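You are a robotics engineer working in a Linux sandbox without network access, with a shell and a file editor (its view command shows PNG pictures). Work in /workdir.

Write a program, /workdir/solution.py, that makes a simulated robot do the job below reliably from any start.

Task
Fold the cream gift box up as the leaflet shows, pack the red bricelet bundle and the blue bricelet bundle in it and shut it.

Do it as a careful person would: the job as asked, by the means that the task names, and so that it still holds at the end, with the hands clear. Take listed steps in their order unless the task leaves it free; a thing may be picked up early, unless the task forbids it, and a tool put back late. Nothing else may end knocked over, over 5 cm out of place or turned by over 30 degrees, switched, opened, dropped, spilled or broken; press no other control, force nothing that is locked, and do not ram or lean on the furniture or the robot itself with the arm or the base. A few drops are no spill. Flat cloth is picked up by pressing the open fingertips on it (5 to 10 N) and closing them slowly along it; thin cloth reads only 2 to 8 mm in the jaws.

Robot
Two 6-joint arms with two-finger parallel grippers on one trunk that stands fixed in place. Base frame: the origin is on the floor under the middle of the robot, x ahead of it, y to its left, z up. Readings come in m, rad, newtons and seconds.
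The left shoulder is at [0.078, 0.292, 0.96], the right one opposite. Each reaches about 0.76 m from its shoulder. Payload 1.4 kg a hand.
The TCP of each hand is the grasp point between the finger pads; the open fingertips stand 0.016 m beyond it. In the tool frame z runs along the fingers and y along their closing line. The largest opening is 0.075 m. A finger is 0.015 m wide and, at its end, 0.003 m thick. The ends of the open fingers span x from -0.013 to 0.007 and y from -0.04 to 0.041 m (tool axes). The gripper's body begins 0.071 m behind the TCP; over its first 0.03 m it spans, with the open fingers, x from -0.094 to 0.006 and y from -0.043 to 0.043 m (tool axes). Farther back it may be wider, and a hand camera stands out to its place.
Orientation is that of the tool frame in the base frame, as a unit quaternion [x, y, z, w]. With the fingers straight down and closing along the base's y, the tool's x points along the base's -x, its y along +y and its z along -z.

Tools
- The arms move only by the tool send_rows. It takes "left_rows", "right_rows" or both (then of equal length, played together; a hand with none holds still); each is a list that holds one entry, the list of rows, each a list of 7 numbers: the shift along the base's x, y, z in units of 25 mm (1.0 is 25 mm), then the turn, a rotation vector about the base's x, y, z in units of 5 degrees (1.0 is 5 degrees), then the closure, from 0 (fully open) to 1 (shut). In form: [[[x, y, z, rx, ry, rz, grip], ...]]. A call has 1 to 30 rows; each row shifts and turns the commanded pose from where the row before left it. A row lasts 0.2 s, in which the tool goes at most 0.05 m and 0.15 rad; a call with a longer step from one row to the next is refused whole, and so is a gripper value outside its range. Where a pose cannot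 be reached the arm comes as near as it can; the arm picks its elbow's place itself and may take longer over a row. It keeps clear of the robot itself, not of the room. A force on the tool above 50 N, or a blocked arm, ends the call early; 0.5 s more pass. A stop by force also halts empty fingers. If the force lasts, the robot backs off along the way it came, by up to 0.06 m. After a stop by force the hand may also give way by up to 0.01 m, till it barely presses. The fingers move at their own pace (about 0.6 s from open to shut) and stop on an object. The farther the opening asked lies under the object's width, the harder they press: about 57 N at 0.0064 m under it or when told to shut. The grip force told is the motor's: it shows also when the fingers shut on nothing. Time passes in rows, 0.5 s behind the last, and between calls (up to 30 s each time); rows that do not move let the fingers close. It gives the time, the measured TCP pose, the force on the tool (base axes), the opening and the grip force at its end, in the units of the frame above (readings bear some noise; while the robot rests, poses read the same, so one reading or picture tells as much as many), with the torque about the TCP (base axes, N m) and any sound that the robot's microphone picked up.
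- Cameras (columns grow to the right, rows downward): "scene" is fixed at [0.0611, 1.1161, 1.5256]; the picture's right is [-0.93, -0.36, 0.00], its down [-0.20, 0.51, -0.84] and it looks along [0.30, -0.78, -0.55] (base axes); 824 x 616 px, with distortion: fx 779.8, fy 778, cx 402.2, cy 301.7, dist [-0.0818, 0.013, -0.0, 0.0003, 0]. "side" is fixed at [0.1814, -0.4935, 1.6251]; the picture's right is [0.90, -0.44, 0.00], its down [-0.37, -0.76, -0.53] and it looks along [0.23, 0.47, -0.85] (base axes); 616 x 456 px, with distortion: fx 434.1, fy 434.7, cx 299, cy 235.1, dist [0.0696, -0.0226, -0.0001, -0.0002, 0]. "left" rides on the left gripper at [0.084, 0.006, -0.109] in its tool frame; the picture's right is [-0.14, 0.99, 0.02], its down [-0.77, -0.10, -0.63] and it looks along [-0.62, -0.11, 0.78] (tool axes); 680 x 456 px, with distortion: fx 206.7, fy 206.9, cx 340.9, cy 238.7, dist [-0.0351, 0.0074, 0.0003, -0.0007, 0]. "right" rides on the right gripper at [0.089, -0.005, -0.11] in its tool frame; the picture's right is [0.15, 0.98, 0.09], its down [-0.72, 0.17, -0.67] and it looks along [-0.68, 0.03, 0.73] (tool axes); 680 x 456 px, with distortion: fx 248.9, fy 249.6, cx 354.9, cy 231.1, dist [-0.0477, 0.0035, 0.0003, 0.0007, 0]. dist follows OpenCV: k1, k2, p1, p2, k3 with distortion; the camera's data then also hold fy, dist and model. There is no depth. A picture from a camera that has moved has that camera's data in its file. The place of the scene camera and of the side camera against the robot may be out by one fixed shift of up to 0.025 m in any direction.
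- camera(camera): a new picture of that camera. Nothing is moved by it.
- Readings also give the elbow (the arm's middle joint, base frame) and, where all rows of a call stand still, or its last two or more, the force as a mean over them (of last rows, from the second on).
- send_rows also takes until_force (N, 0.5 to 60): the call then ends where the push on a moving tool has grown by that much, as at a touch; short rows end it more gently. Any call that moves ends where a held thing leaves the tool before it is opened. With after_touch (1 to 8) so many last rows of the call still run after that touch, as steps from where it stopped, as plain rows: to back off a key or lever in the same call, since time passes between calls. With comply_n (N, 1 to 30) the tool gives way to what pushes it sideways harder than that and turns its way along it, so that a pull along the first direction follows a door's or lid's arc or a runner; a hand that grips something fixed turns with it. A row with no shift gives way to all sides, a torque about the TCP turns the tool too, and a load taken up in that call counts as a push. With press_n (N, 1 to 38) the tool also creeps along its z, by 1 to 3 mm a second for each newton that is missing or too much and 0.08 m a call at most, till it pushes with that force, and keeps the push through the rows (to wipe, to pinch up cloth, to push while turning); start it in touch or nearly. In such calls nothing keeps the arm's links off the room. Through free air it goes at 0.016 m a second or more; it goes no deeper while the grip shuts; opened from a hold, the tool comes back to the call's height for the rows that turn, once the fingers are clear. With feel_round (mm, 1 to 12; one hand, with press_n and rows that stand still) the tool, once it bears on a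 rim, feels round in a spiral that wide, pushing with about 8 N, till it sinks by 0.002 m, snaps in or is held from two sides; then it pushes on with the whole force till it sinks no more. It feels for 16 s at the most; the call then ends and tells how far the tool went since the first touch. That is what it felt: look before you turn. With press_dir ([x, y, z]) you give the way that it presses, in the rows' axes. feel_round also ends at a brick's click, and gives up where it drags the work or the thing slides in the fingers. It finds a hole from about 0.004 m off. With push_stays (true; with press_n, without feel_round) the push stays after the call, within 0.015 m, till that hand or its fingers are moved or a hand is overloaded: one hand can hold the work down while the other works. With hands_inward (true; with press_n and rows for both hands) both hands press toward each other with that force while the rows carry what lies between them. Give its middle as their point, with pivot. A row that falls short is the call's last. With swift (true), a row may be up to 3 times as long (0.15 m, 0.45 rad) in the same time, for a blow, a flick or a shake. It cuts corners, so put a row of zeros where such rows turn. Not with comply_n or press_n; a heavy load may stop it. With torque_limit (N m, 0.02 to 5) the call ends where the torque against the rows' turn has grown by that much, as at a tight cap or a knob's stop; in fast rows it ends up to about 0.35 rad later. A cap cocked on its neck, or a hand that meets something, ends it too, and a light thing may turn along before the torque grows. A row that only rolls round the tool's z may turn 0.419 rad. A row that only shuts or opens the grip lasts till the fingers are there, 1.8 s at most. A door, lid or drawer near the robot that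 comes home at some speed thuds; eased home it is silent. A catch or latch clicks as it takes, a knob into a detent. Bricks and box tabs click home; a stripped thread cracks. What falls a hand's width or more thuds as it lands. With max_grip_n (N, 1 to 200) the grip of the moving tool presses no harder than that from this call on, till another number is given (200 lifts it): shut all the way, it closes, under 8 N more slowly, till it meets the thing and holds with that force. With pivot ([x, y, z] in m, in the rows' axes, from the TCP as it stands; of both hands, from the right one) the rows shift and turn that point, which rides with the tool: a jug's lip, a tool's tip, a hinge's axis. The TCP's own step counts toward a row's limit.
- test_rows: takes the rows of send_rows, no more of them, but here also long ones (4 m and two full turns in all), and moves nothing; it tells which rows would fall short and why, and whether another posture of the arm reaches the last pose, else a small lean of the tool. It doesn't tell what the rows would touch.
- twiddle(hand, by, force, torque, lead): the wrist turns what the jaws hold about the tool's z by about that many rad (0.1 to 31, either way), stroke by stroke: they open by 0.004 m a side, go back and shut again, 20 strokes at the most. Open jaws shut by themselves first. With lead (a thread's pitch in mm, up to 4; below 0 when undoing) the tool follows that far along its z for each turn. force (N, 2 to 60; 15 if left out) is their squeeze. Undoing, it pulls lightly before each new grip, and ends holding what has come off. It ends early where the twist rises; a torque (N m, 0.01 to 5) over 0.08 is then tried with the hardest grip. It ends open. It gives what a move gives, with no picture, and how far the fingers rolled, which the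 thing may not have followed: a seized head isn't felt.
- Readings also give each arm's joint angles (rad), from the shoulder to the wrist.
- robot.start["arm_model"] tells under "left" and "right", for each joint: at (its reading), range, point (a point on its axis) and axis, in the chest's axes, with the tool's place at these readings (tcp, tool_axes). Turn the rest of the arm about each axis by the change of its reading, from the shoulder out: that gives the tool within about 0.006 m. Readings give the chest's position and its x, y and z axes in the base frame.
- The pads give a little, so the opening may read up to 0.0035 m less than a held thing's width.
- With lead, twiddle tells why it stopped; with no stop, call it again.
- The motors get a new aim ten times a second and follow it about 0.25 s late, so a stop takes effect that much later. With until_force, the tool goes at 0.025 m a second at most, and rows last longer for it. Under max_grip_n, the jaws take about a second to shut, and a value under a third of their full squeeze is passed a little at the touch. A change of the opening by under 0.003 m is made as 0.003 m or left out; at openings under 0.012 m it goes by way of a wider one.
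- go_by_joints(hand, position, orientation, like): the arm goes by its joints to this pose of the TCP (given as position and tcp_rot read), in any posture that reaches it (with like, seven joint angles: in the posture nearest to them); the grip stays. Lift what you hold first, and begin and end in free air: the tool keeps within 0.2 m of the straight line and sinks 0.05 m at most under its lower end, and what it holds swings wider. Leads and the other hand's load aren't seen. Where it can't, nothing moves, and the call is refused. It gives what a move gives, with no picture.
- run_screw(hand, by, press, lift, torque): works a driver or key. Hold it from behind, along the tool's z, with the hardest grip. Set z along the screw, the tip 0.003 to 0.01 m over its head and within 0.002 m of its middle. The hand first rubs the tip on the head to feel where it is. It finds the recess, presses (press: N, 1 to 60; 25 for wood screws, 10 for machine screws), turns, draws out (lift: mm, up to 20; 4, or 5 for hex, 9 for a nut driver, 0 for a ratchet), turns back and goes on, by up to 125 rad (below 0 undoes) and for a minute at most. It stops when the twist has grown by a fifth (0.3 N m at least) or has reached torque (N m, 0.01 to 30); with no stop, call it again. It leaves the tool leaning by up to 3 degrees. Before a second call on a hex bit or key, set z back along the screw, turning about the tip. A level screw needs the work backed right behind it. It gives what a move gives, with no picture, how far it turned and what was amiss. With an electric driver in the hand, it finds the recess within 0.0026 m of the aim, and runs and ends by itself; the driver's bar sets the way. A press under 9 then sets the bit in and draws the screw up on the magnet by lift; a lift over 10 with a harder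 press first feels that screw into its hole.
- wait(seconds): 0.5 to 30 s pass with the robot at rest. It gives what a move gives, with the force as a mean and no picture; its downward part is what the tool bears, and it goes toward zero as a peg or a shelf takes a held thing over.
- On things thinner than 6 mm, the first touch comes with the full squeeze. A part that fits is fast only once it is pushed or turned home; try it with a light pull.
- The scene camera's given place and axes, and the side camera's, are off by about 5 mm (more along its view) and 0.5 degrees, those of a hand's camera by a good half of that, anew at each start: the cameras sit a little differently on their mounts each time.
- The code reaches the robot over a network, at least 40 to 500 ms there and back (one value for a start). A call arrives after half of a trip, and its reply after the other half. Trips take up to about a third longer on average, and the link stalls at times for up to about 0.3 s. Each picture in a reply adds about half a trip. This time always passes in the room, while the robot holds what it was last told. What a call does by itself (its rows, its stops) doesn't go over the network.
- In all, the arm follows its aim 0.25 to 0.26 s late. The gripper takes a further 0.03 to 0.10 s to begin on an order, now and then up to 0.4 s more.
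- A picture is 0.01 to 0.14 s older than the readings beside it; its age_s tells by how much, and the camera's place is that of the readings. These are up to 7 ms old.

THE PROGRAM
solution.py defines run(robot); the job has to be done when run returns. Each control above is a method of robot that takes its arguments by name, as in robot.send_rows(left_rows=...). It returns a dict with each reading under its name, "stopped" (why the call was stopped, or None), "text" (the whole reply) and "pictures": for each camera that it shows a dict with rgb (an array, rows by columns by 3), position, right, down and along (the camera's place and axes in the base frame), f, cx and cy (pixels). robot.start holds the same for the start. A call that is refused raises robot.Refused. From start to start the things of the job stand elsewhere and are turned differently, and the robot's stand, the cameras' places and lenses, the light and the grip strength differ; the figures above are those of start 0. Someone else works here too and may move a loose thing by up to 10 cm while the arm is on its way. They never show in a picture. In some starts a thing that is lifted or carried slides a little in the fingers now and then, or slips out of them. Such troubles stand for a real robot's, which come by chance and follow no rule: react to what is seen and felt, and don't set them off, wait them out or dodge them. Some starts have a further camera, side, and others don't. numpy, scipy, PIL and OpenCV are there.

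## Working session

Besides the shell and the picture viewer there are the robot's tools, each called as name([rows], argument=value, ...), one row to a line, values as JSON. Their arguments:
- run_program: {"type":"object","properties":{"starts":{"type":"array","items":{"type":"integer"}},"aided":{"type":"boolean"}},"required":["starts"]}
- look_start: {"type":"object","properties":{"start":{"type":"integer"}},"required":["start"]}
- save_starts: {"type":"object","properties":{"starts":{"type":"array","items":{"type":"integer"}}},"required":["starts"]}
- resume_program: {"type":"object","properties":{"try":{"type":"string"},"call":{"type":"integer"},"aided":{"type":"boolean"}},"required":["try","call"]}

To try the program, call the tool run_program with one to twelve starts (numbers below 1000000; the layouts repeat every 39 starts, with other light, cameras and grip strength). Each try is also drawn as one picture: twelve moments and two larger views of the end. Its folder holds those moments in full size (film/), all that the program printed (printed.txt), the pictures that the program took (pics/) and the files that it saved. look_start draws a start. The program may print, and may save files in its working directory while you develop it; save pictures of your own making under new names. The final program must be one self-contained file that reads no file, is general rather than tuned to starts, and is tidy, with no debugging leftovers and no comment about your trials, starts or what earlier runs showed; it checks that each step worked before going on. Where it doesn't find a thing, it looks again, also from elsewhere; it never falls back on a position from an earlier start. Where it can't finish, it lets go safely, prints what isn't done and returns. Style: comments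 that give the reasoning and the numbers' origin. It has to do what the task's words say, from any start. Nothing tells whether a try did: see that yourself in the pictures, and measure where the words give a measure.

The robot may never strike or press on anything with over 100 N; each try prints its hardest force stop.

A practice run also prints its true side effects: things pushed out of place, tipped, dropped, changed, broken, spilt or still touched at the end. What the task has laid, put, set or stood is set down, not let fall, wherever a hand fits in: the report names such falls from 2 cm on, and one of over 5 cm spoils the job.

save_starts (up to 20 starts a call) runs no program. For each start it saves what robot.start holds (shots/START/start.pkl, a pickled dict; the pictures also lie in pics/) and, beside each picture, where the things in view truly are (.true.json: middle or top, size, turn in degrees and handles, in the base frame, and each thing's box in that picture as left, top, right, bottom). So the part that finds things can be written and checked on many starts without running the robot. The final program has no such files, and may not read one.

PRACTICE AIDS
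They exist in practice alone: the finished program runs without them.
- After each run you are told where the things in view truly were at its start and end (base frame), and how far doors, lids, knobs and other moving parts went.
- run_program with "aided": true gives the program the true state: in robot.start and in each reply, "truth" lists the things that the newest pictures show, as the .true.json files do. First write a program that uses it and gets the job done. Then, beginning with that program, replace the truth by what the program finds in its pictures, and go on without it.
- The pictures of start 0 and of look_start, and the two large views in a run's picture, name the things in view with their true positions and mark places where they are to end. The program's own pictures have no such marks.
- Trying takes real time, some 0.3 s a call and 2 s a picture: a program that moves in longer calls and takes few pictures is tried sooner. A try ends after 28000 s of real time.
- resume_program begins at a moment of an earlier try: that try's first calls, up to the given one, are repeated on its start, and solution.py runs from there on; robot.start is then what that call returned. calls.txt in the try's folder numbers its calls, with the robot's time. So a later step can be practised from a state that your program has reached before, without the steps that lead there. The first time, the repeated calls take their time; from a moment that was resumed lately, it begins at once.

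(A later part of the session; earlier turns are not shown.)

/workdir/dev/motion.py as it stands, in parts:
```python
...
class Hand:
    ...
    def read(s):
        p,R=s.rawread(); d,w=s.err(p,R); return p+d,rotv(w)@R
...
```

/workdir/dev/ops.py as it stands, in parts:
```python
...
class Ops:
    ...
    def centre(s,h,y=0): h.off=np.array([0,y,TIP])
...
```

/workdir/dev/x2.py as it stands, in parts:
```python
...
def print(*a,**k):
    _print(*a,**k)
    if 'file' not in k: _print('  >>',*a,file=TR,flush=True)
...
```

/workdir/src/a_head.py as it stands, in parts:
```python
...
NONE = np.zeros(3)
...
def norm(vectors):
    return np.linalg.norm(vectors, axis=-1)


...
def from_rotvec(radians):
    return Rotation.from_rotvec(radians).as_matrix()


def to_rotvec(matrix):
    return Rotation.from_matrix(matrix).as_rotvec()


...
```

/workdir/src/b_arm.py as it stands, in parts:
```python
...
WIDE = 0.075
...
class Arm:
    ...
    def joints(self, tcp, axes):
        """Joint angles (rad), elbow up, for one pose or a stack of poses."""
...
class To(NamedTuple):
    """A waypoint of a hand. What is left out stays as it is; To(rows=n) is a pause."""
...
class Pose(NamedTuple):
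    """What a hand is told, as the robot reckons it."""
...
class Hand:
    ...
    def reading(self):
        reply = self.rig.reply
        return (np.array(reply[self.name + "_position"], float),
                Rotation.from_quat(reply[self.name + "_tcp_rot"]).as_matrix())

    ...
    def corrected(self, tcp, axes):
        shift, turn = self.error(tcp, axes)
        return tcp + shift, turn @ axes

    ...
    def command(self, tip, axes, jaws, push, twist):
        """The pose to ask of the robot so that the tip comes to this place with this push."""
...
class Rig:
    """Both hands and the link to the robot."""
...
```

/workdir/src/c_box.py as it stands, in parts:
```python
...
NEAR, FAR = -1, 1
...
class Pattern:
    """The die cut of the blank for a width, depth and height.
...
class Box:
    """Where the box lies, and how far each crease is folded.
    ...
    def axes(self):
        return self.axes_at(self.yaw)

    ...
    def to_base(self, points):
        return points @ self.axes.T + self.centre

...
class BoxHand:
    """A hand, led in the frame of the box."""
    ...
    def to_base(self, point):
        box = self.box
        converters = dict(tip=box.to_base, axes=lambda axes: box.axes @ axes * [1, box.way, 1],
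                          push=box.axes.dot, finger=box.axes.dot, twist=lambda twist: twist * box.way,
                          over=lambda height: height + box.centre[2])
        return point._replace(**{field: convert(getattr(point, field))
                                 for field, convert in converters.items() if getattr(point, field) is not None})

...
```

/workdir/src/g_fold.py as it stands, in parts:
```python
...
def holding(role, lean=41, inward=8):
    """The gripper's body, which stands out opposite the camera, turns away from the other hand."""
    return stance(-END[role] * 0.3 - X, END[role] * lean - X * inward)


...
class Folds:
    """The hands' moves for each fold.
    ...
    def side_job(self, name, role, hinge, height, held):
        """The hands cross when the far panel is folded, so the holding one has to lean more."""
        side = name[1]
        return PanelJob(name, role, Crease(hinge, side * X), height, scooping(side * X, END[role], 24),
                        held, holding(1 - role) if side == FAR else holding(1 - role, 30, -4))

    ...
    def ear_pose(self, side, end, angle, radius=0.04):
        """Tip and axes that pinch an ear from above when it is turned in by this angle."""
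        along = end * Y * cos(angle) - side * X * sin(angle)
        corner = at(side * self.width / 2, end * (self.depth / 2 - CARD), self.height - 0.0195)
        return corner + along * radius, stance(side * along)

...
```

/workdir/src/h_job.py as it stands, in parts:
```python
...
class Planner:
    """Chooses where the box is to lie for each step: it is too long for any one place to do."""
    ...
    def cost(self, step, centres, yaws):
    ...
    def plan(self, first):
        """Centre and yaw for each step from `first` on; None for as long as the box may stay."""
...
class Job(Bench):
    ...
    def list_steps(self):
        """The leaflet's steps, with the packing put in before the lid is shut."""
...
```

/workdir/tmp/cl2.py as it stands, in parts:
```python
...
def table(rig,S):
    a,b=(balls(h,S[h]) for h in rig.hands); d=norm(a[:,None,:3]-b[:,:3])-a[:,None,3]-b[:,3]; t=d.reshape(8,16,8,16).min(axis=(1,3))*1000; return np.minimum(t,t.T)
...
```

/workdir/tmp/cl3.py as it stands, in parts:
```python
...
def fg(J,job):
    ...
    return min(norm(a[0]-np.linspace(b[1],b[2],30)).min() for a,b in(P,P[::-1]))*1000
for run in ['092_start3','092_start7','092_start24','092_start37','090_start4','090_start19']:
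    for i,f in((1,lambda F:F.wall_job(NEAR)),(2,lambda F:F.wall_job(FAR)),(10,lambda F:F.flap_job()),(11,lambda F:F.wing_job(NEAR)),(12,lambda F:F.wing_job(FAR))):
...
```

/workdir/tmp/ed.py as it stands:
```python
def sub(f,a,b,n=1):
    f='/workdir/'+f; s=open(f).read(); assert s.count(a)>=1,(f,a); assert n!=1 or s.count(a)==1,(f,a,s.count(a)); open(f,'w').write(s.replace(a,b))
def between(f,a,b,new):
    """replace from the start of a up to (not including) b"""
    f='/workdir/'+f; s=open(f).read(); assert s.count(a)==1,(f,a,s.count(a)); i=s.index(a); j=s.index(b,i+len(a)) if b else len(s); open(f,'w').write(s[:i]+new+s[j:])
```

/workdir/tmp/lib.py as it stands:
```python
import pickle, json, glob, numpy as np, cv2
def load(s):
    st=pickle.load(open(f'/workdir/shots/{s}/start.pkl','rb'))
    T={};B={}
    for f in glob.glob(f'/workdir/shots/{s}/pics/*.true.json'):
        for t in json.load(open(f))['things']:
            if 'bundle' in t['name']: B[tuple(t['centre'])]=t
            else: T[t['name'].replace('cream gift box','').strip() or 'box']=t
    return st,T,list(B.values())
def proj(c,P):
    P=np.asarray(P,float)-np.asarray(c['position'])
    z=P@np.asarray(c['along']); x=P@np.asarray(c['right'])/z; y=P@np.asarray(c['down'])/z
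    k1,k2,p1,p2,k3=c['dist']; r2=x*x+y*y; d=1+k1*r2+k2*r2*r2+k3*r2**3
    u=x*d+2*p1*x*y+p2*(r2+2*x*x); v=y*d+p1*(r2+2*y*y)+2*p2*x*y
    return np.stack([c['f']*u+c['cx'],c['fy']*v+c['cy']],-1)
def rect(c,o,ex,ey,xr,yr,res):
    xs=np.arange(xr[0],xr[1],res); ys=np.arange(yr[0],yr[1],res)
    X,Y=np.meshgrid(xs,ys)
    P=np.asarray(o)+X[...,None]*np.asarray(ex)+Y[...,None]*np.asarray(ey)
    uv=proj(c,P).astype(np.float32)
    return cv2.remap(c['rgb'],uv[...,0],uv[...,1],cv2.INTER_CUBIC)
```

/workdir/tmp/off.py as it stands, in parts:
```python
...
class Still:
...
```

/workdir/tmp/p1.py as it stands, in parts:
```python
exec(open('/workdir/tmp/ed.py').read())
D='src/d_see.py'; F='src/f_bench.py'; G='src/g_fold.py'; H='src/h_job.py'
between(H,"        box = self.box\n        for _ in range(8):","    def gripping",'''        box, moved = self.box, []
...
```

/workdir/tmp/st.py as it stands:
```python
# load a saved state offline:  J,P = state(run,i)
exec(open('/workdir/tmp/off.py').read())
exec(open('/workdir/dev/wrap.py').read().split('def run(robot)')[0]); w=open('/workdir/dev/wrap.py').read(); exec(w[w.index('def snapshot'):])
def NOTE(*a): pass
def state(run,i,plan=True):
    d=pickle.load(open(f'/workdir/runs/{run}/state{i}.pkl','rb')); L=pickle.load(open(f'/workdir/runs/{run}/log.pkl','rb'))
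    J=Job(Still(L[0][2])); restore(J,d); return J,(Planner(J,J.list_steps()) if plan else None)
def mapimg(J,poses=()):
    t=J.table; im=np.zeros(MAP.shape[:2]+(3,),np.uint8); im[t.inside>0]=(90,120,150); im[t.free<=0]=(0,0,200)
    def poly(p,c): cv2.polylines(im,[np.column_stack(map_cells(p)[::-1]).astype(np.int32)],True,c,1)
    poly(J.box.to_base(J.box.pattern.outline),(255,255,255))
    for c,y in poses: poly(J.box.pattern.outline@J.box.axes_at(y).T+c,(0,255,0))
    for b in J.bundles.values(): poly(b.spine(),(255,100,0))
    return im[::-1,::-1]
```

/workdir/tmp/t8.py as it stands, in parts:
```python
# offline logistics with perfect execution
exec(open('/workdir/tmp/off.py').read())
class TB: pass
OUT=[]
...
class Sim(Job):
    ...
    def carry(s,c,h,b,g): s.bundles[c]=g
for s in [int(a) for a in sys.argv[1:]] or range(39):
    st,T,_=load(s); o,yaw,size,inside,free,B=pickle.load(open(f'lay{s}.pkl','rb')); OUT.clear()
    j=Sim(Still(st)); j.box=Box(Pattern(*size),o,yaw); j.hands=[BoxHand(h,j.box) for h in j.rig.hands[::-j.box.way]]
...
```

```bash
cd /workdir/tmp && cat > cl4.py <<'E'
__name__='x'; exec(open('cl3.py').read().split('for run in')[0]); exec(open('t8.py').read().split("for s in [int")[0].replace("exec(open('/workdir/tmp/off.py').read())",''))
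R=[]
for s in range(39):
    st,T,_=load(s); o,yaw,size,inside,free,B=pickle.load(open(f'lay{s}.pkl','rb')); OUT.clear()
    j=Sim(Still(st)); j.box=Box(Pattern(*size),o,yaw); j.hands=[BoxHand(h,j.box) for h in j.rig.hands[::-j.box.way]]
    j.table=TB(); j.table.inside,j.table.free,j.table.height=inside,free,o[2]
    S=j.list_steps(); P=Planner(j,S); plan=P.plan(0); F=Folds(j); r=[]
    for i in(0,1,9,10,11):
        j.box.centre,j.box.yaw=plan[i]; r+=[fg(j,S[i].act.args[0]),P.cost(S[i],j.box.centre[None],np.array([j.box.yaw]))[0]*10]
    R.append(r+[*plan[0][0][:2]*[1000,1000*j.box.way],plan[0][1]*j.box.way,*plan[10][0][:2]*[1000,1000*j.box.way],plan[10][1]*j.box.way])
R=np.array(R); np.set_printoptions(precision=0)
print(np.percentile(R,[0,10,25,50,90,100],axis=0).round().astype(int))
E
time python3 cl4.py; cd .. ; python3 - <<'E'
exec(open('/workdir/tmp/ed.py').read())
sub('src/g_fold.py','holding(1 - role, 30, -4))','holding(1 - role, 39, -4))')
E
cd tmp; python3 cl4.py
```

```text
[[  12    0   92    0   21    0   11    0   91    0  396 -160    0  396 -320  -10]
 [  22    0  108    0   25    0   17    0  109    0  406  -76    0  396 -320  -10]
 [  28    0  110    0   30    0   20    0  111    0  420  -40    0  396 -160   -5]
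 [  30    0  114    0   36    0   25    0  114    0  425  -16    5  406 -160    0]
 [  48    2  126    2   51    0   38    1  118    0  481  120   14  446 -140    0]
 [  83    4  134    2   57    0   48    1  121    0  502  140   19  463 -140    5]]
[[  32    0   92    0   21    0   29    0   91    0  396 -220    0  377 -320  -10]
 [  39    0  107    0   26    0   39    0  109    0  406 -140    0  396 -320   -5]
 [  49    0  111    0   31    0   42    0  111    0  425  -60    0  396 -160   -5]
 [  55    0  115    0   37    0   47    0  114    0  425  -40    4  406 -160    0]
 [  79    3  127    1   53    0   66    1  118    0  481  100   12  436 -140    0]
 [ 113    4  134    2   61    0   84    2  121    0  502  140   19  463  -40    0]]
real	0m45.099s
user	0m41.158s
sys	0m3.336s
```

```bash
cd /workdir && cat tmp/sc.py; sed -n '/== 10/,/== 12/p' runs/092_start37/trace.txt | cut -c1-150; sed -n '/== 0/,/== 1 /p' runs/092_start37/trace.txt | cut -c1-150 | tail -9
```

```text
# true angle per call during each scoop
import sys,glob,pickle,re
for pat in sys.argv[1:]:
  for d in sorted(glob.glob(f'/workdir/runs/{pat}*')):
    L=pickle.load(open(d+'/log.pkl','rb'))
    if L[0][2]['time']>1: continue
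    for l in open(d+'/trace.txt'):
        if ' scoop ' not in l: continue
        n=int(l.split()[0][1:]); rows=[]
        for i in range(n,n-25,-1):
            k=L[i][1]; r=k.get('left_rows') or k.get('right_rows')
            if not r or len(r[0])>4: break
            rows.append({t['name']:t['now'] for t in L[i][2].get('truth',[]) if 'now' in t})
        rows=rows[::-1]+[{t['name']:t['now'] for t in L[n+j][2].get('truth',[]) if 'now' in t} for j in (3,)]
        ks=[k for k in rows[0] if all(k in r for r in rows)]
        if not ks: continue
        k=max(ks,key=lambda k:max(r[k] for r in rows)-min(r[k] for r in rows))
        print(d.split('_')[-1][5:],k[15:],' '.join(f'{r[k]:.0f}' for r in rows[3:-1]),'rest',round(rows[-1][k]),'lift',l.split()[5])
== 10 the lid's near wing in #458
#476 scoop 3.75 136 24.1 7.6 |  | d-1,3,0 t3 | 33,207,-10 24,213,100
  >> the lid's near wing in: the finger has lost the panel's edge
#480 fix step 10.4 | back=4 | d-1,2,0 | 43,206,119 -115,232,129
#488 look q0.33 449,-317,4 nG~0 |  | d-1,2,0
#507 scoop 3.55 139 24.6 8.4 |  | d-1,2,0 t4 | 29,207,-10 23,212,90
  >> the lid's near wing in: the finger has lost the panel's edge
#518 look q0.34 449,-318,4 nG~0 |  | d1,3,-0
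#537 scoop 0.74 27.6 26 9.2 | inner=99 nG=15 | d1,3,-0 t4 | 34,210,-11 -104,248,14
#556 scoop 0.843 45.1 38.2 7.6 | nG=34 | d1,3,-0 t4 | 37,209,-9 -102,248,23
#567 pressed 174 0.938 | nG=172 | d1,3,-0 t4 | 39,209,-7 -47,242,4
#576 look q0.37 449,-318,4 nG~106 | nG=100 | d1,3,-0
== 11 the lid's far wing in #576
#587 look q0.36 407,-86,3 | back=1 | d1,2,-1
#598 look q0.35 404,-16,4 |  | d1,3,0
#612 scoop 2.38 164 17.4 4.4 |  | d15,9,-2 t1 | -20,209,-7 -9,232,20
  >> the lid's far wing in: the finger has lost the panel's edge
#623 look q0.38 422,-11,2 fG~0 nG~102 |  | d1,3,-0
#637 scoop 2.39 165 17.5 3.6 | fG=3 | d14,8,-2 t2 | -18,208,-8 -10,229,19
#638 fix resume |  | d17,8,-3 t1 | -15,217,3 127,235,100
  >> the lid's far wing in: the finger has lost the panel's edge
#642 fix step 2.28 |  | d13,-1,-0 | -31,205,115 132,236,122
#643 fix step 5.53 |  | d13,-1,-0 | -31,205,115 133,253,122
#647 fix step 8.03 |  | d13,-1,-0 | 1,-94,147 -3,203,140
#652 look q0.38 435,-13,2 fG~0 nG~104 |  | d1,2,-0
#663 look q0.36 395,-20,1 |  | d1,3,1
#680 scoop 0.742 32.2 25.5 6 | fG=26 | d2,4,1 t1 | -41,199,-7 103,235,10
#695 scoop 0.772 49.9 34.1 4.4 | fG=48 | d2,4,1 t1 | -45,198,-11 98,236,17
#709 pressed 169 0.733 | fG=172 | d2,4,1 t1 | -47,197,-14 51,237,0
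#718 look q0.40 396,-19,2 fG~108 nG~108 | fG=100 | d1,2,0
== 12 the red bundle packed #718
#101 fix step 11.2 |  | d-39,3,-1 | -129,-9,121 8,28,130
#105 fix step 9.41 |  | d-39,3,-1 | -4,-91,141 1,203,149
#110 look q0.38 428,-19,4 nW~2 nFE~0 nBE~0 |  | d-1,-1,-0
#121 look q0.39 464,1,12 |  | d0,-1,0
#137 scoop 0.83 33.3 26.1 6 | nW=27 | d1,0,0 | -116,-13,19 36,23,-12
#152 scoop 0.807 54.6 42 3.6 | nW=52 | d1,1,0 | -105,-13,29 38,25,-12
#164 pressed 164 0.688 | nW=160 nFE=-78 nBE=-77 | d1,1,0 | -53,-12,7 39,27,-12
#173 look q0.40 465,1,12 nW~94 nFE~-45 nBE~-45 | nW=93 nFE=-42 nBE=-42 | d0,0,-0
== 1 the far side wall up #173
```

```bash
cd /workdir && python3 tmp/sc.py 092_start37 092_start24 092_start7 | grep -v "side"; python3 tmp/lv2.py 092_start37 459 472 | cut -c1-170; python3 tmp/lv2.py 092_start37 599 610 | cut -c1-170
```

```text
37 left lid wing 2 2 3 6 8 9 10 12 14 0 rest 0 lift 7.6
37 left lid wing 1 1 2 4 5 6 9 11 14 14 0 rest 0 lift 8.4
37 left lid wing 2 3 3 4 6 7 9 11 14 14 15 rest 1 lift 9.2
37 left lid wing 1 2 5 7 9 11 12 14 15 17 21 27 34 rest 14 lift 7.6
37 right lid wing 9 11 11 12 14 0 rest 0 lift 4.4
37 right lid wing 10 12 14 14 16 3 rest 3 lift 3.6
37 right lid wing 6 7 10 14 16 17 18 21 26 rest 11 lift 6
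37 right lid wing 16 20 23 25 27 28 30 35 48 rest 22 lift 4.4
24 lid  rest 0 lift -2
24 left lid wing 3 3 4 7 8 10 12 14 16 18 rest 3 lift 7.6
24 left lid wing 8 9 11 12 13 16 18 21 26 27 48 rest 45 lift 6.8
24 right lid wing 4 7 8 9 11 12 13 18 22 rest 7 lift 5.2
24 right lid wing 15 18 22 26 26 28 32 37 39 rest 18 lift 4.4
7 left lid wing 7 8 11 13 14 16 19 25 rest 7 lift 6
7 left lid wing 16 20 23 26 31 32 37 45 rest 22 lift 3.6
7 right lid wing 4 6 6 6 7 10 14 19 21 23 rest 8 lift 6.8
7 right lid wing 12 16 18 21 25 26 28 32 36 41 47 rest 23 lift 4.4
#459 t1031 box 0,0,0 |r 3,-97,138 w0 F-5,3,0 |l -127,235,19 -79,234,26 w48 F2,-2,2 | iw=99 wt=80 lfe=90 fw=90 lbe=94 rfe=90 ls=90 rs=90 bw=3 rbe=90 lf=56 
#460 t1034 box 0,0,0 |r 45,207,13 w0 F1,0,2 |l -126,235,19 -79,235,25 w48 F0,-1,2 |  
#461 t1038 box 0,1,0 t3 |r 44,203,-6 w0 F-2,-2,28 |l -126,234,19 -79,234,25 w48 F1,0,2 |  
#462 t1040 box 0,1,0 t3 |r 44,203,-6 w0 F-1,-2,28 |l -127,236,0 -80,236,7 w48 F0,0,6 |  
#463 t1044 box 0,1,0 t3 |r 41,204,-7 w0 F0,-2,28 |l -112,242,1 -64,243,7 w48 F-9,2,3 |  
#464 t1046 box 0,1,0 t3 |r 41,204,-7 w0 F7,-2,27 |l -111,243,2 -62,243,8 w49 F-14,6,-1 |  
#465 t1047 box 0,1,0 t3 |r 39,204,-8 w0 F5,-1,27 |l -110,243,3 -61,243,9 w49 F-11,4,-3 |  
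#466 t1048 box 0,1,0 t3 |r 37,204,-10 w0 F2,-2,27 |l -109,243,4 -60,243,11 w49 F-12,3,-5 | llw=2 
#467 t1050 box 0,1,0 t3 |r 37,204,-10 w0 F7,-2,26 |l -108,243,4 -59,244,11 w49 F-13,1,-3 |  
#468 t1051 box 0,1,0 t3 |r 37,204,-10 w0 F13,-1,27 |l -107,244,4 -59,244,12 w49 F-11,0,-4 |  
#469 t1052 box 0,1,0 t3 |r 35,204,-11 w0 F7,-2,27 |l -107,244,5 -58,244,13 w49 F-15,4,-4 |  
#470 t1053 box 0,1,0 t3 |r 35,204,-11 w0 F8,-2,26 |l -107,244,7 -58,245,14 w49 F-14,3,-4 | llw=6 
#471 t1054 box 0,1,0 t3 |r 35,204,-11 w0 F8,-2,26 |l -106,244,8 -58,245,15 w49 F-14,1,-4 | llw=8 
#472 t1056 box 0,1,0 t3 |r 35,204,-11 w0 F7,-2,26 |l -106,244,9 -57,245,16 w49 F-16,3,-5 |  
#599 t1287 box 0,0,0 |r -13,-99,138 w0 F-4,-2,0 |l 82,235,25 130,235,18 w48 F3,0,1 | iw=99 wt=80 lfe=90 fw=90 lbe=93 rfe=90 ls=90 llw=100 rs=90 rbe=90 lf=55 
#600 t1291 box 0,0,0 |r -43,208,12 w0 F1,0,3 |l 82,235,24 130,235,18 w48 F0,-1,2 |  
#601 t1295 box 1,5,-1 t1 |r -52,197,-15 w0 F-1,-2,27 |l 77,231,24 125,232,18 w48 F1,-1,2 |  
#602 t1297 box 1,5,-1 t1 |r -52,196,-15 w0 F-1,-1,26 |l 71,233,2 119,233,-5 w48 F1,-1,5 |  
#603 t1301 box 1,5,-1 t1 |r -49,195,-14 w0 F-6,-2,27 |l 62,229,2 110,229,-4 w49 F13,0,0 |  
#604 t1302 box 1,5,-1 t1 |r -48,195,-14 w0 F-6,-3,27 |l 61,229,3 110,229,-4 w49 F12,2,-2 |  
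#605 t1304 box 1,5,-1 t1 |r -47,196,-13 w0 F-8,-4,27 |l 61,229,4 110,229,-2 w50 F14,0,-3 | rlw=2 
#606 t1305 box 1,5,-1 t1 |r -45,197,-10 w0 F-9,-4,28 |l 60,229,6 109,228,0 w50 F17,0,-4 | rlw=6 
#607 t1306 box 1,5,-1 t1 |r -44,197,-10 w0 F-8,-2,28 |l 59,228,8 109,228,2 w50 F19,1,-4 | rlw=9 
#608 t1307 box 1,5,-1 t1 |r -43,198,-8 w0 F-10,-3,29 |l 59,228,10 108,228,3 w50 F17,2,-5 | rlw=11 
#609 t1309 box 1,5,-1 t1 |r -42,198,-8 w0 F-14,-5,28 |l 58,228,10 107,227,3 w50 F15,2,-3 |  
#610 t1310 box 1,5,-1 t1 |r -42,198,-8 w0 F-12,-5,29 |l 58,228,11 107,227,4 w50 F14,1,-4 |  
```

```bash
cd /workdir/tmp && cat > bl.py <<'E'
exec(open('/workdir/tmp/off.py').read())
import re,os
np.set_printoptions(precision=2)
OK=[]
for run in sorted(os.path.basename(r) for r in glob.glob('/workdir/runs/0[789]*')):
    try: L=pickle.load(open(f'/workdir/runs/{run}/log.pkl','rb'))
    except Exception: continue
    rig=Rig(Still(L[0][2])); S={h:Pose(*h.reading(),h.jaws) for h in rig.hands}; good={h:True for h in S}
    for n,(name,kw,r) in enumerate(L):
        pre={h:h.reading() for h in S}; rig.reply=r
        if name=='go_by_joints':
            h=next(h for h in rig.hands if h.name==kw['hand']); S[h]=Pose(*h.reading(),S[h].jaws); good[h]=True
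        if name!='send_rows': continue
        tr=r['stopped'] or ''.join(re.findall(r".*short by.*",r['text'])); last=min(map(int,re.findall(r'row (\d+)',tr)),default=99)
        for h in rig.hands:
            for w in np.array(kw.get(h.name+'_rows',[[]])[0][:last]): S[h]=Pose(S[h].tcp+w[:3]*.025,from_rotvec(np.radians(w[3:6]*5))@S[h].axes,(1-w[6])*WIDE)
            if not good[h] or h.name+'_rows' not in kw: continue
            p,a=pre[h] if tr else h.reading(); row=[norm(S[h].tcp-p),norm(to_rotvec(S[h].axes@a.T)),*np.abs(h.arm.joints(*S[h][:2])-h.arm.joints(p,a))]
            if 'blocked' in tr and h.name in tr[:60]: print(run,n,h.name,np.array(row).round(3).tolist()); msg=tr
            elif not tr: OK.append(row)
        if tr: good={h:False for h in S}
OK=np.array(OK); print(msg); print(np.sort(OK,axis=0)[[-300,-100,-30,-10,-3,-1]].round(3).tolist())
E
python3 bl.py
```

```text
Traceback (most recent call last):
  File "/workdir/tmp/bl.py", line 10, in <module>
    pre={h:h.reading() for h in S}; rig.reply=r
           ~~~~~~~~~^^
  File "/workdir/src/b_arm.py", line 122, in reading
    return (np.array(reply[self.name + "_position"], float),
                     ~~~~~^^^^^^^^^^^^^^^^^^^^^^^^^
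KeyError: 'left_position'
```

```bash
cd /workdir/tmp && sed -i "s/^        pre={h:h.reading/        if 'left_position' not in r or 'right_position' not in r: continue\n        pre={h:h.reading/" bl.py && python3 bl.py
```

```text
071_start9 6 right [0.144, 0.477, 0.071, 0.052, 0.086, 0.29, 0.134, 0.108]
071_start9 45 right [0.161, 0.525, 0.057, 0.009, 0.143, 0.329, 0.021, 0.126]
071_start9 71 left [0.217, 0.68, 0.061, 0.194, 0.09, 0.398, 0.026, 0.061]
071_start9 98 right [0.153, 0.512, 0.0, 0.013, 0.186, 0.269, 0.111, 0.104]
075_start9 63 left [0.142, 0.407, 0.035, 0.165, 0.099, 0.103, 0.189, 0.048]
080_start1 107 left [0.121, 0.32, 0.019, 0.168, 0.082, 0.022, 0.232, 0.052]
090_start24 492 left [0.189, 0.63, 0.058, 0.065, 0.104, 0.414, 0.164, 0.085]
090_start3 489 left [0.192, 0.65, 0.033, 0.068, 0.125, 0.417, 0.155, 0.08]
090_start37 230 right [0.115, 0.471, 0.027, 0.008, 0.101, 0.33, 0.056, 0.063]
090_start4 465 right [0.15, 0.51, 0.05, 0.019, 0.11, 0.333, 0.138, 0.083]
090_start7 491 left [0.158, 0.678, 0.04, 0.034, 0.084, 0.511, 0.096, 0.091]
090_start7 522 right [0.218, 0.632, 0.023, 0.209, 0.072, 0.332, 0.197, 0.054]
091_start7 199 left [0.083, 0.287, 0.013, 0.042, 0.108, 0.166, 0.171, 0.019]
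092_start37 638 right [0.23, 0.662, 0.02, 0.172, 0.123, 0.362, 0.159, 0.07]
stopped in row 10 (right hand): the arm was blocked; the commanded pose is now the measured one
[[0.183, 0.548, 0.053, 0.186, 0.108, 0.331, 0.309, 0.067], [0.195, 0.588, 0.064, 0.197, 0.12, 0.385, 0.347, 0.078], [0.209, 0.622, 0.075, 0.205, 0.129, 0.408, 0.368, 0.087], [0.213, 0.645, 0.078, 0.211, 0.139, 0.425, 0.392, 0.111], [0.214, 0.668, 0.096, 0.211, 0.15, 0.494, 0.432, 0.155], [0.22, 0.676, 0.132, 0.215, 0.159, 0.5, 0.444, 0.249]]
```

```bash
cd /workdir/tmp && python3 - <<'E'
s=open('bl.py').read()
s=s.replace("            for w in np.array","            S0=S[h]\n            for w in np.array")
s=s.replace("print(run,n,h.name,np.array(row).round(3).tolist()); msg=tr","print(run,n,h.name[0],last,len(kw[h.name+'_rows'][0]),'dev',((h.arm.joints(*S[h][:2])-h.arm.joints(p,a))*100).round().astype(int),'cmd step',((h.arm.joints(*S[h][:2])-h.arm.joints(*S0[:2]))*100).round().astype(int),'J',h.arm.joints(*S[h][:2]),'F',np.round(L[n-1][2][h.name+'_wrist_force']),'dt',round(r['time']-L[n-1][2]['time'],1),'moved',((h.reading()[0]-p)*1000).round()); msg=tr")
open('bl2.py','w').write(s.split('OK=np.array(OK)')[0])
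E
python3 bl2.py
```

```text
071_start9 6 r 1 1 dev [ -7  -5  -9 -29  13 -11] cmd step [-5 -4 -2  1 -4 -4] J [ 0.7   0.39  2.18 -0.28  1.51 -0.95] F [-17.  -6.   6.] dt 1.3 moved [52.  4. 25.]
071_start9 45 r 1 1 dev [ -6  -1 -14 -33   2 -13] cmd step [-5  0 -6  4 -4 -5] J [ 0.56  0.49  2.01 -0.17  1.28 -1.36] F [-16.  -9.   4.] dt 1.3 moved [91. 33. 55.]
071_start9 71 l 16 16 dev [ 6 19  9 40  3 -6] cmd step [ 5  9  7 25 -7 -4] J [0.45 1.03 2.02 0.21 1.38 1.32] F [-4.  2. 18.] dt 4.5 moved [ 3. -3.  3.]
071_start9 98 r 1 1 dev [  0   1 -19 -27 -11 -10] cmd step [-2  1 -8  5 -2 -3] J [ 0.46  0.62  1.78  0.06  1.01 -1.97] F [-14. -13.   3.] dt 1.4 moved [26.  2. 13.]
075_start9 63 l 2 2 dev [ 4 16 10 10 19 -5] cmd step [ 0  0  0  1 -1  0] J [0.44 1.26 1.36 0.8  1.3  0.82] F [ 2.  2. 28.] dt 0.8 moved [ 6. -6.  9.]
080_start1 107 l 9 30 dev [ 2 17  8 -2 23 -5] cmd step [1 1 1 5 0 0] J [0.12 1.37 1.09 1.03 1.26 0.17] F [ 3.  1. 28.] dt 2.4 moved [-0. -5.  6.]
090_start24 492 l 2 2 dev [ -6  -6 -10 -41  16  -8] cmd step [ 0  0  0 -1  0  0] J [ 0.69  0.81  1.35  0.08  1.46 -1.  ] F [-17.   4.  -4.] dt 1.5 moved [-15.   7.  -2.]
090_start3 489 l 2 2 dev [ -3  -7 -12 -42  16  -8] cmd step [0 0 0 0 0 0] J [ 0.62  0.31  2.16 -0.31  1.47 -0.99] F [-17.   4.  -6.] dt 1.6 moved [-12.   1.   2.]
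090_start37 230 r 2 2 dev [ 3  1 10 33 -6  6] cmd step [ 0 -1  2 -1  0  0] J [ 0.26  0.98  1.29  1.37  1.08 -1.35] F [11.  0.  1.] dt 1.7 moved [-57.  -2.  -4.]
090_start4 465 r 2 2 dev [ -5  -2 -11 -33  14  -8] cmd step [ 0  0 -1 -1  0  0] J [ 0.7   0.91  1.18  0.29  1.4  -1.1 ] F [-19.  -8.   2.] dt 1.6 moved [74. 18. 46.]
090_start7 491 l 2 2 dev [  4   3   8  51 -10   9] cmd step [0 0 0 1 0 0] J [ 0.11  0.83  1.64  1.34  1.03 -1.27] F [24.  4. -2.] dt 1.5 moved [15.  2.  3.]
090_start7 522 r 9 9 dev [ 2 21  7 33 20 -5] cmd step [  9   3   6  25 -24  -2] J [0.84 1.24 1.52 0.34 1.43 1.12] F [-14.  -6.  28.] dt 3.0 moved [25.  8.  9.]
091_start7 199 l 3 4 dev [ -1   4 -11 -17  17  -2] cmd step [-1 -1 -1 -6  4 -1] J [ 0.84  0.59  1.96  0.24  1.78 -0.6 ] F [-8.  0.  6.] dt 1.1 moved [-7.  2. -0.]
092_start37 638 r 10 10 dev [ 2 17 12 36 16 -7] cmd step [  6   3   4  17 -16  -2] J [0.82 1.29 1.45 0.36 1.4  1.17] F [-7. -3. 25.] dt 3.3 moved [ 2.  8. 10.]
```

```bash
cd /workdir; cat dev/x4.py
```

```text
import copy
USE_TRUTH=True; RESUME='090_start7'; LAST=99; TRIES=4
TR=open('trace.txt','w'); SEEN={}; LOOKS=[]; J=None
_print=print
def print(*a,**k):
    _print(*a,**k)
    if 'file' not in k: _print('  >>',*a,file=TR,flush=True)
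def ints(v): return ','.join(str(int(round(x))) for x in np.ravel(v))
def tname(k):
    if isinstance(k,tuple): return ('left ' if k[1]*J.box.way<0 else 'right ')+{'wall':'side','wing':'lid wing'}.get(k[0],k[0])
    return {'front':'front wall','rim':'wall top','inner':'inner wall','back':'back wall','flap':'lid flap'}.get(k,k)
def short(k): return (('n' if k[1]<0 else 'f')+{'wall':'W','wing':'G','front ear':'FE','back ear':'BE'}[k[0]]) if isinstance(k,tuple) else k
def tfolds(): return {k:SPY.T[tname(k)]['now'] for k in J.box.folds if tname(k) in SPY.T}
def mine(p): return J.g[0]+yawed(J.g[1])@(np.array(p)-J.g[2])
def tpose():
    b=SPY.T['box']; return mine([*b['centre'][:2],J.g[2][2]]),J.box.yaw+wrapped(b['yaw']+J.g[1]-J.box.yaw,180)
def NOTE(tag,*vals):
    t=f'#{SPY.n} {tag} '+' '.join(ints(v) if np.ndim(v) else v if isinstance(v,str) else f'{v:.3g}' for v in vals)
    if SPY.T and J.g:
        f={k:v for k,v in tfolds().items() if abs(v-SEEN.get(k,0))>2}; SEEN.update(f); c,y=tpose()
        t+=' | '+' '.join(f'{short(k)}={v:.0f}' for k,v in f.items())+f" | d{ints(J.box.from_base(c)[:2]*1000)},{y-J.box.yaw:.0f}"+(f" t{SPY.T['box']['tilt']}" if SPY.T['box']['tilt'] else '')
    if tag!='look': t+=' | '+' '.join(ints(h.tip*1000) for h in J.hands)
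    print(t,file=TR,flush=True)
class DevJob(Job):
    def look(s,*creases):
        b=s.box; rec=dict(n=SPY.n,centre=b.centre,yaw=b.yaw,folds=dict(b.folds),creases=creases); q=0; V=None
        try: V=Job.look(s,*creases); q=s.clarity
        except Setback:
            if not(USE_TRUTH and SPY.T): raise
        finally:
            LOOKS.append(rec); ks=dict.fromkeys(k for c in creases for k in c)
            NOTE('look',f'q{q:.2f}',[*b.centre[:2]*1000,b.yaw],*[f'{short(k)}~{b.folds[k]:.0f}' for k in ks])
            if SPY.T: rec.update(tf=tfolds(),tp=tpose())
        if USE_TRUTH and SPY.T:
            b.folds.update(tfolds()); c,y=tpose()
            if norm(c-b.centre)>.005 or abs(y-b.yaw)>2: b.centre,b.yaw=c,y
        return V
    def survey(s):
        if RESUME:
            robot=SPY; fs=[pickle.load(open(f'/workdir/runs/{RESUME}/{f}','rb')) for f in os.listdir(f'/workdir/runs/{RESUME}') if f.startswith('state')]
            d=min(fs,key=lambda d:abs(d['time']-robot.start['time'])); SPY.n=d['n']; s.first=d['index']; SPY.T={**d['T'],**SPY.T} if SPY.T else {}
            restore(s,d); return True
        s.first=0; s.g=None; Job.survey(s); b=s.box
        if SPY.T:
            t=SPY.T['box']; v=np.subtract(SPY.T['lid']['centre'],t['centre']); s.g=(b.centre.copy(),wrapped(b.yaw-heading(v)+90,180),np.array([*t['centre'][:2],t['foot_top_z'][0]]))
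            NOTE('survey',b.pattern.size*1000,np.array(t['size'][:2])*1000,*[min(([*(mine(t['centre'])-x.centre)[:2]*1000,wrapped(t['yaw']+J.g[1]-heading(x.along),180)] for t in SPY.B),key=norm) for x in s.bundles.values()])
        return True
    def do_step(s,P,i,again):
        if i<s.first: return True
        if i>=LAST or again>=TRIES: raise SystemExit(f'STOP at {i}')
        if not again:
            pickle.dump(dict(snapshot(s),time=s.rig.reply['time'],n=SPY.n,index=i,T=SPY.T),open(f'state{i}.pkl','wb'))
            print(f'== {i} {P.steps[i].name} #{SPY.n}',file=TR)
        return Job.do_step(s,P,i,again)
def main(robot):
    global J
    J=DevJob(robot); J.g=None; J.survey(); F=Folds(J); b=J.box; job=F.wing_job(NEAR); worker,holder=J.hands[job.role],J.hands[1-job.role]; H=job.height
    w=lambda:tfolds()[job.name]; held=-UP*26; holding=False
    for lean,under,down,rows in [(24,6,2,7),(24,6,4,7),(24,6,7,7),(24,6,4,20),(12,6,2,7),(12,6,4,7),(24,0,4,7),(24,12,4,7),(0,6,4,7)]*2:
        axes=tipped(job.crease.out*under)@stance(Y,Y*lean); out=job.crease.out
        try:
            if not holding: b.centre,b.yaw=tpose()
            F.approach({worker:F.before_edge(job.crease,H,axes)})
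            if not holding: F.approach({holder:F.above(job.held,job.holding)}); F.hold(holder,job.held,26); holding=True
            crease=F.touch_down(worker,job.crease); toward=level(holder.aim-worker.tip); aside=toward/-(toward@out)+out
            pos=lambda:'%.1f,%.1f'%tuple(((worker.tip-crease.at(H,0))*1000)[::2]); A=[]; hop=lambda:(worker.tip-crease.at(H,0))@out<-.022
            worker.move(To(crease.at(H+.011,0),push=-UP*down,rows=2),To(crease.at(H-.002,0),push=(aside-out)*2-UP*down,rows=rows)); A.append(pos())
            for p in (3,5,8,12,15):
                if hop(): break
                F.together({worker:[To(push=(aside-out)*p-UP*down,rows=4)],holder:[To(push=held-(aside-out)*(p-3),rows=4)]}); A.append(pos())
            for l in (0,1.5,3):
                if hop() or w()>8: break
                worker.move(To(crease.at(H-.002,3),push=(aside-out)*13+UP*l,rows=4)); A.append(pos()+f'>{w():.0f}')
            print(lean,under,down,rows,'|',*A,'HOP' if hop() else '','d',ints(b.from_base(tpose()[0])[:2]*1000),file=TR,flush=True)
            h=hop(); F.together({worker:[To(worker.tip if h else crease.at(H,0),push=NONE,rows=8),To(worker.tip+out*.012)],holder:[To(push=held,rows=2 if h else 8)]})
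            if h or norm(tpose()[0]-b.centre)>.004: F.withdraw(); holding=False
        except Setback as e: print(lean,under,str(e)[-70:],file=TR); J.rig.free_hands(.87); holding=False
```

```bash
cd /workdir/tmp && cat > ea.py <<'E'
exec(open('/workdir/tmp/st.py').read())
import re,os
np.set_printoptions(precision=2)
for pat in sys.argv[1:]:
 for d in sorted(glob.glob(f'/workdir/runs/{pat}*')):
    run=os.path.basename(d); L=pickle.load(open(d+'/log.pkl','rb'))
    if L[0][2]['time']>1: continue
    o=[]
    for k,l in enumerate([l for l in open(d+'/trace.txt') if ' twist ' in l][:4]):
        n=int(l.split()[0][1:]); J,_=state(run,3+k,False); J.rig.reply=L[n][2]; side,end=((FAR,1),(NEAR,1),(NEAR,-1),(FAR,-1))[k]
        own=J.hands[0]; want=own.to_base(To(*Folds(J).ear_pose(side,end,165))).axes; ax=own.hand.corrected(*own.hand.reading())[1]
        miss=np.degrees(to_rotvec(ax@want.T))[2]*J.box.way*side*end
        o.append(f"{re.findall(r'E=(1..)',l)} hand{165+miss:.0f} q6 {L[n][2][own.hand.name+'_joint angles'][-1]:.2f}")
    print(run,*o)
E
python3 ea.py 090 092
```

```text
090_start19 ['161'] hand162 q6 -0.73 ['165'] hand165 q6 1.84 ['165'] hand165 q6 -0.81 ['162'] hand163 q6 1.42
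090_start24 ['155'] hand159 q6 -0.81 ['165'] hand166 q6 1.61 ['165'] hand166 q6 -0.83 ['163'] hand164 q6 1.48
090_start3 ['156'] hand159 q6 -0.66 ['165'] hand165 q6 1.85 ['165'] hand165 q6 -0.81 ['164'] hand164 q6 1.46
090_start37 ['161'] hand162 q6 -0.81 ['165'] hand165 q6 1.70 ['165'] hand165 q6 -0.93 ['162'] hand163 q6 1.34
090_start4 ['158'] hand160 q6 -0.83 ['164'] hand165 q6 1.61 ['166'] hand166 q6 -0.79 ['160'] hand162 q6 1.47
090_start7 ['160'] hand161 q6 -0.80 ['165'] hand165 q6 1.71 ['165'] hand165 q6 -0.94 ['161'] hand162 q6 1.30
092_start24 ['152'] hand156 q6 -0.81 ['165'] hand165 q6 1.51 ['165'] hand165 q6 -0.85 ['162'] hand163 q6 1.45
092_start3 ['161'] hand162 q6 -0.73 ['166'] hand165 q6 1.84 ['165'] hand166 q6 -0.83 ['165'] hand165 q6 1.45
092_start37 ['158'] hand160 q6 -0.80 ['165'] hand165 q6 1.65 ['164'] hand165 q6 -0.98 ['158'] hand160 q6 1.27
092_start7 ['162'] hand163 q6 -0.84 ['165'] hand165 q6 1.71 ['165'] hand165 q6 -0.95 ['162'] hand162 q6 1.31
```

```bash
cd /workdir/tmp && cat > ea2.py <<'E'
exec(open('/workdir/tmp/st.py').read())
np.set_printoptions(precision=2)
for run,n in(('092_start24',264),('092_start3',610)):
    L=pickle.load(open(f'/workdir/runs/{run}/log.pkl','rb')); J,_=state(run,3,False); own=J.hands[0]; h=own.hand; J.rig.reply=L[n][2]
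    p=own.to_base(To(*Folds(J).ear_pose(FAR,1,165),0.,NONE,.07)); h.finger=0; c=h.command(*p[:5])
    print(J.box.centre,J.box.yaw,'cmd',h.arm.joints(*c[:2]),'read',h.arm.joints(*h.reading()),L[n][2]['right_wrist_force'],L[n][2]['right_wrist_torque'],h.opening)
    print([ (k,L[k][2]['stopped'],len(L[k][1]['right_rows'][0])) for k in(n-1,n)], L[n][2]['text'][:300])
E
python3 ea2.py; python3 lv2.py 092_start24 259 266 | cut -c1-170
```

```text
[ 0.42 -0.22  0.74] 5.333333333333332 cmd [ 0.41  0.92  1.29  0.91  1.57 -0.99] read [ 0.41  0.92  1.28  0.92  1.54 -0.81] [3.2, 4.8, 0.5] [-0.08, -0.13, -1.41] 0.0029
[(263, None, 30), (264, None, 4)] time: 518.1
left_position: [0.3948, 0.0121, 0.749]
left_tcp_rot: [-0.191, 0.958, -0.212, 0.026]
left_wrist_force: [-3.1, 0.9, 20.1]
left_mean force: [-3.18, 1.58, 20.57]
left_wrist_torque: [-0.03, -0.17, 0.02]
left_gripper_width: 0.0
left_finger_force: 38.7
left_joint angles: [0.527, 0.784, 0.0, 1.8
[ 0.39 -0.14  0.74] -0.7603755382025104 cmd [ 0.56  1.02  1.06  1.07  1.61 -0.79] read [ 0.56  0.99  1.08  1.06  1.6  -0.73] [4.1, 4.0, 0.6] [-0.15, -0.08, -0.52] 0.0022
[(609, None, 30), (610, None, 4)] time: 1095.5
left_position: [0.3963, 0.0834, 0.7587]
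left_tcp_rot: [-0.154, 0.961, -0.224, 0.05]
left_wrist_force: [-1.5, 0.0, 18.7]
left_mean force: [-1.38, 0.15, 19.43]
left_wrist_torque: [-0.03, 0.01, 0.0]
left_gripper_width: 0.0
left_finger_force: 46.0
left_joint angles: [0.365, 0.668, 0.0, 1.98
#259 t499 box 0,0,0 |r 0,-89,141 w0 F5,1,1 |l 0,216,13 w0 F-1,-1,3 | lbe=-42 rbe=-41 ls=91 rs=93 lfe=-42 rfe=-41 
#260 t503 box 0,0,0 |r 58,110,66 126,122,65 w70 F-1,-1,2 |l -1,216,12 w0 F-1,0,2 |  
#261 t506 box 0,0,0 |r 58,110,66 127,122,66 w70 F1,0,2 |l -2,219,-5 w0 F-2,1,20 |  
#262 t510 box 0,0,0 |r 70,124,25 w2 F6,1,1 |l -2,219,-5 w0 F-2,2,21 | rbe=9 rs=89 
#263 t517 box 4,-1,1 |r 58,56,25 w3 F4,5,1 |l -3,220,-5 w0 F-3,2,20 | rbe=152 
#264 t518 box 4,-1,1 |r 58,56,25 w3 F4,4,0 |l -3,220,-5 w0 F-3,1,20 |  
#265 t522 box 4,-1,1 |r 39,72,26 37,92,26 w20 F1,1,0 |l -3,220,-5 w0 F-2,2,21 | rbe=86 
#266 t525 box 4,-1,1 |r 44,72,87 42,92,87 w20 F-1,-1,-3 |l -1,217,87 w0 F0,-1,-2 |  
```

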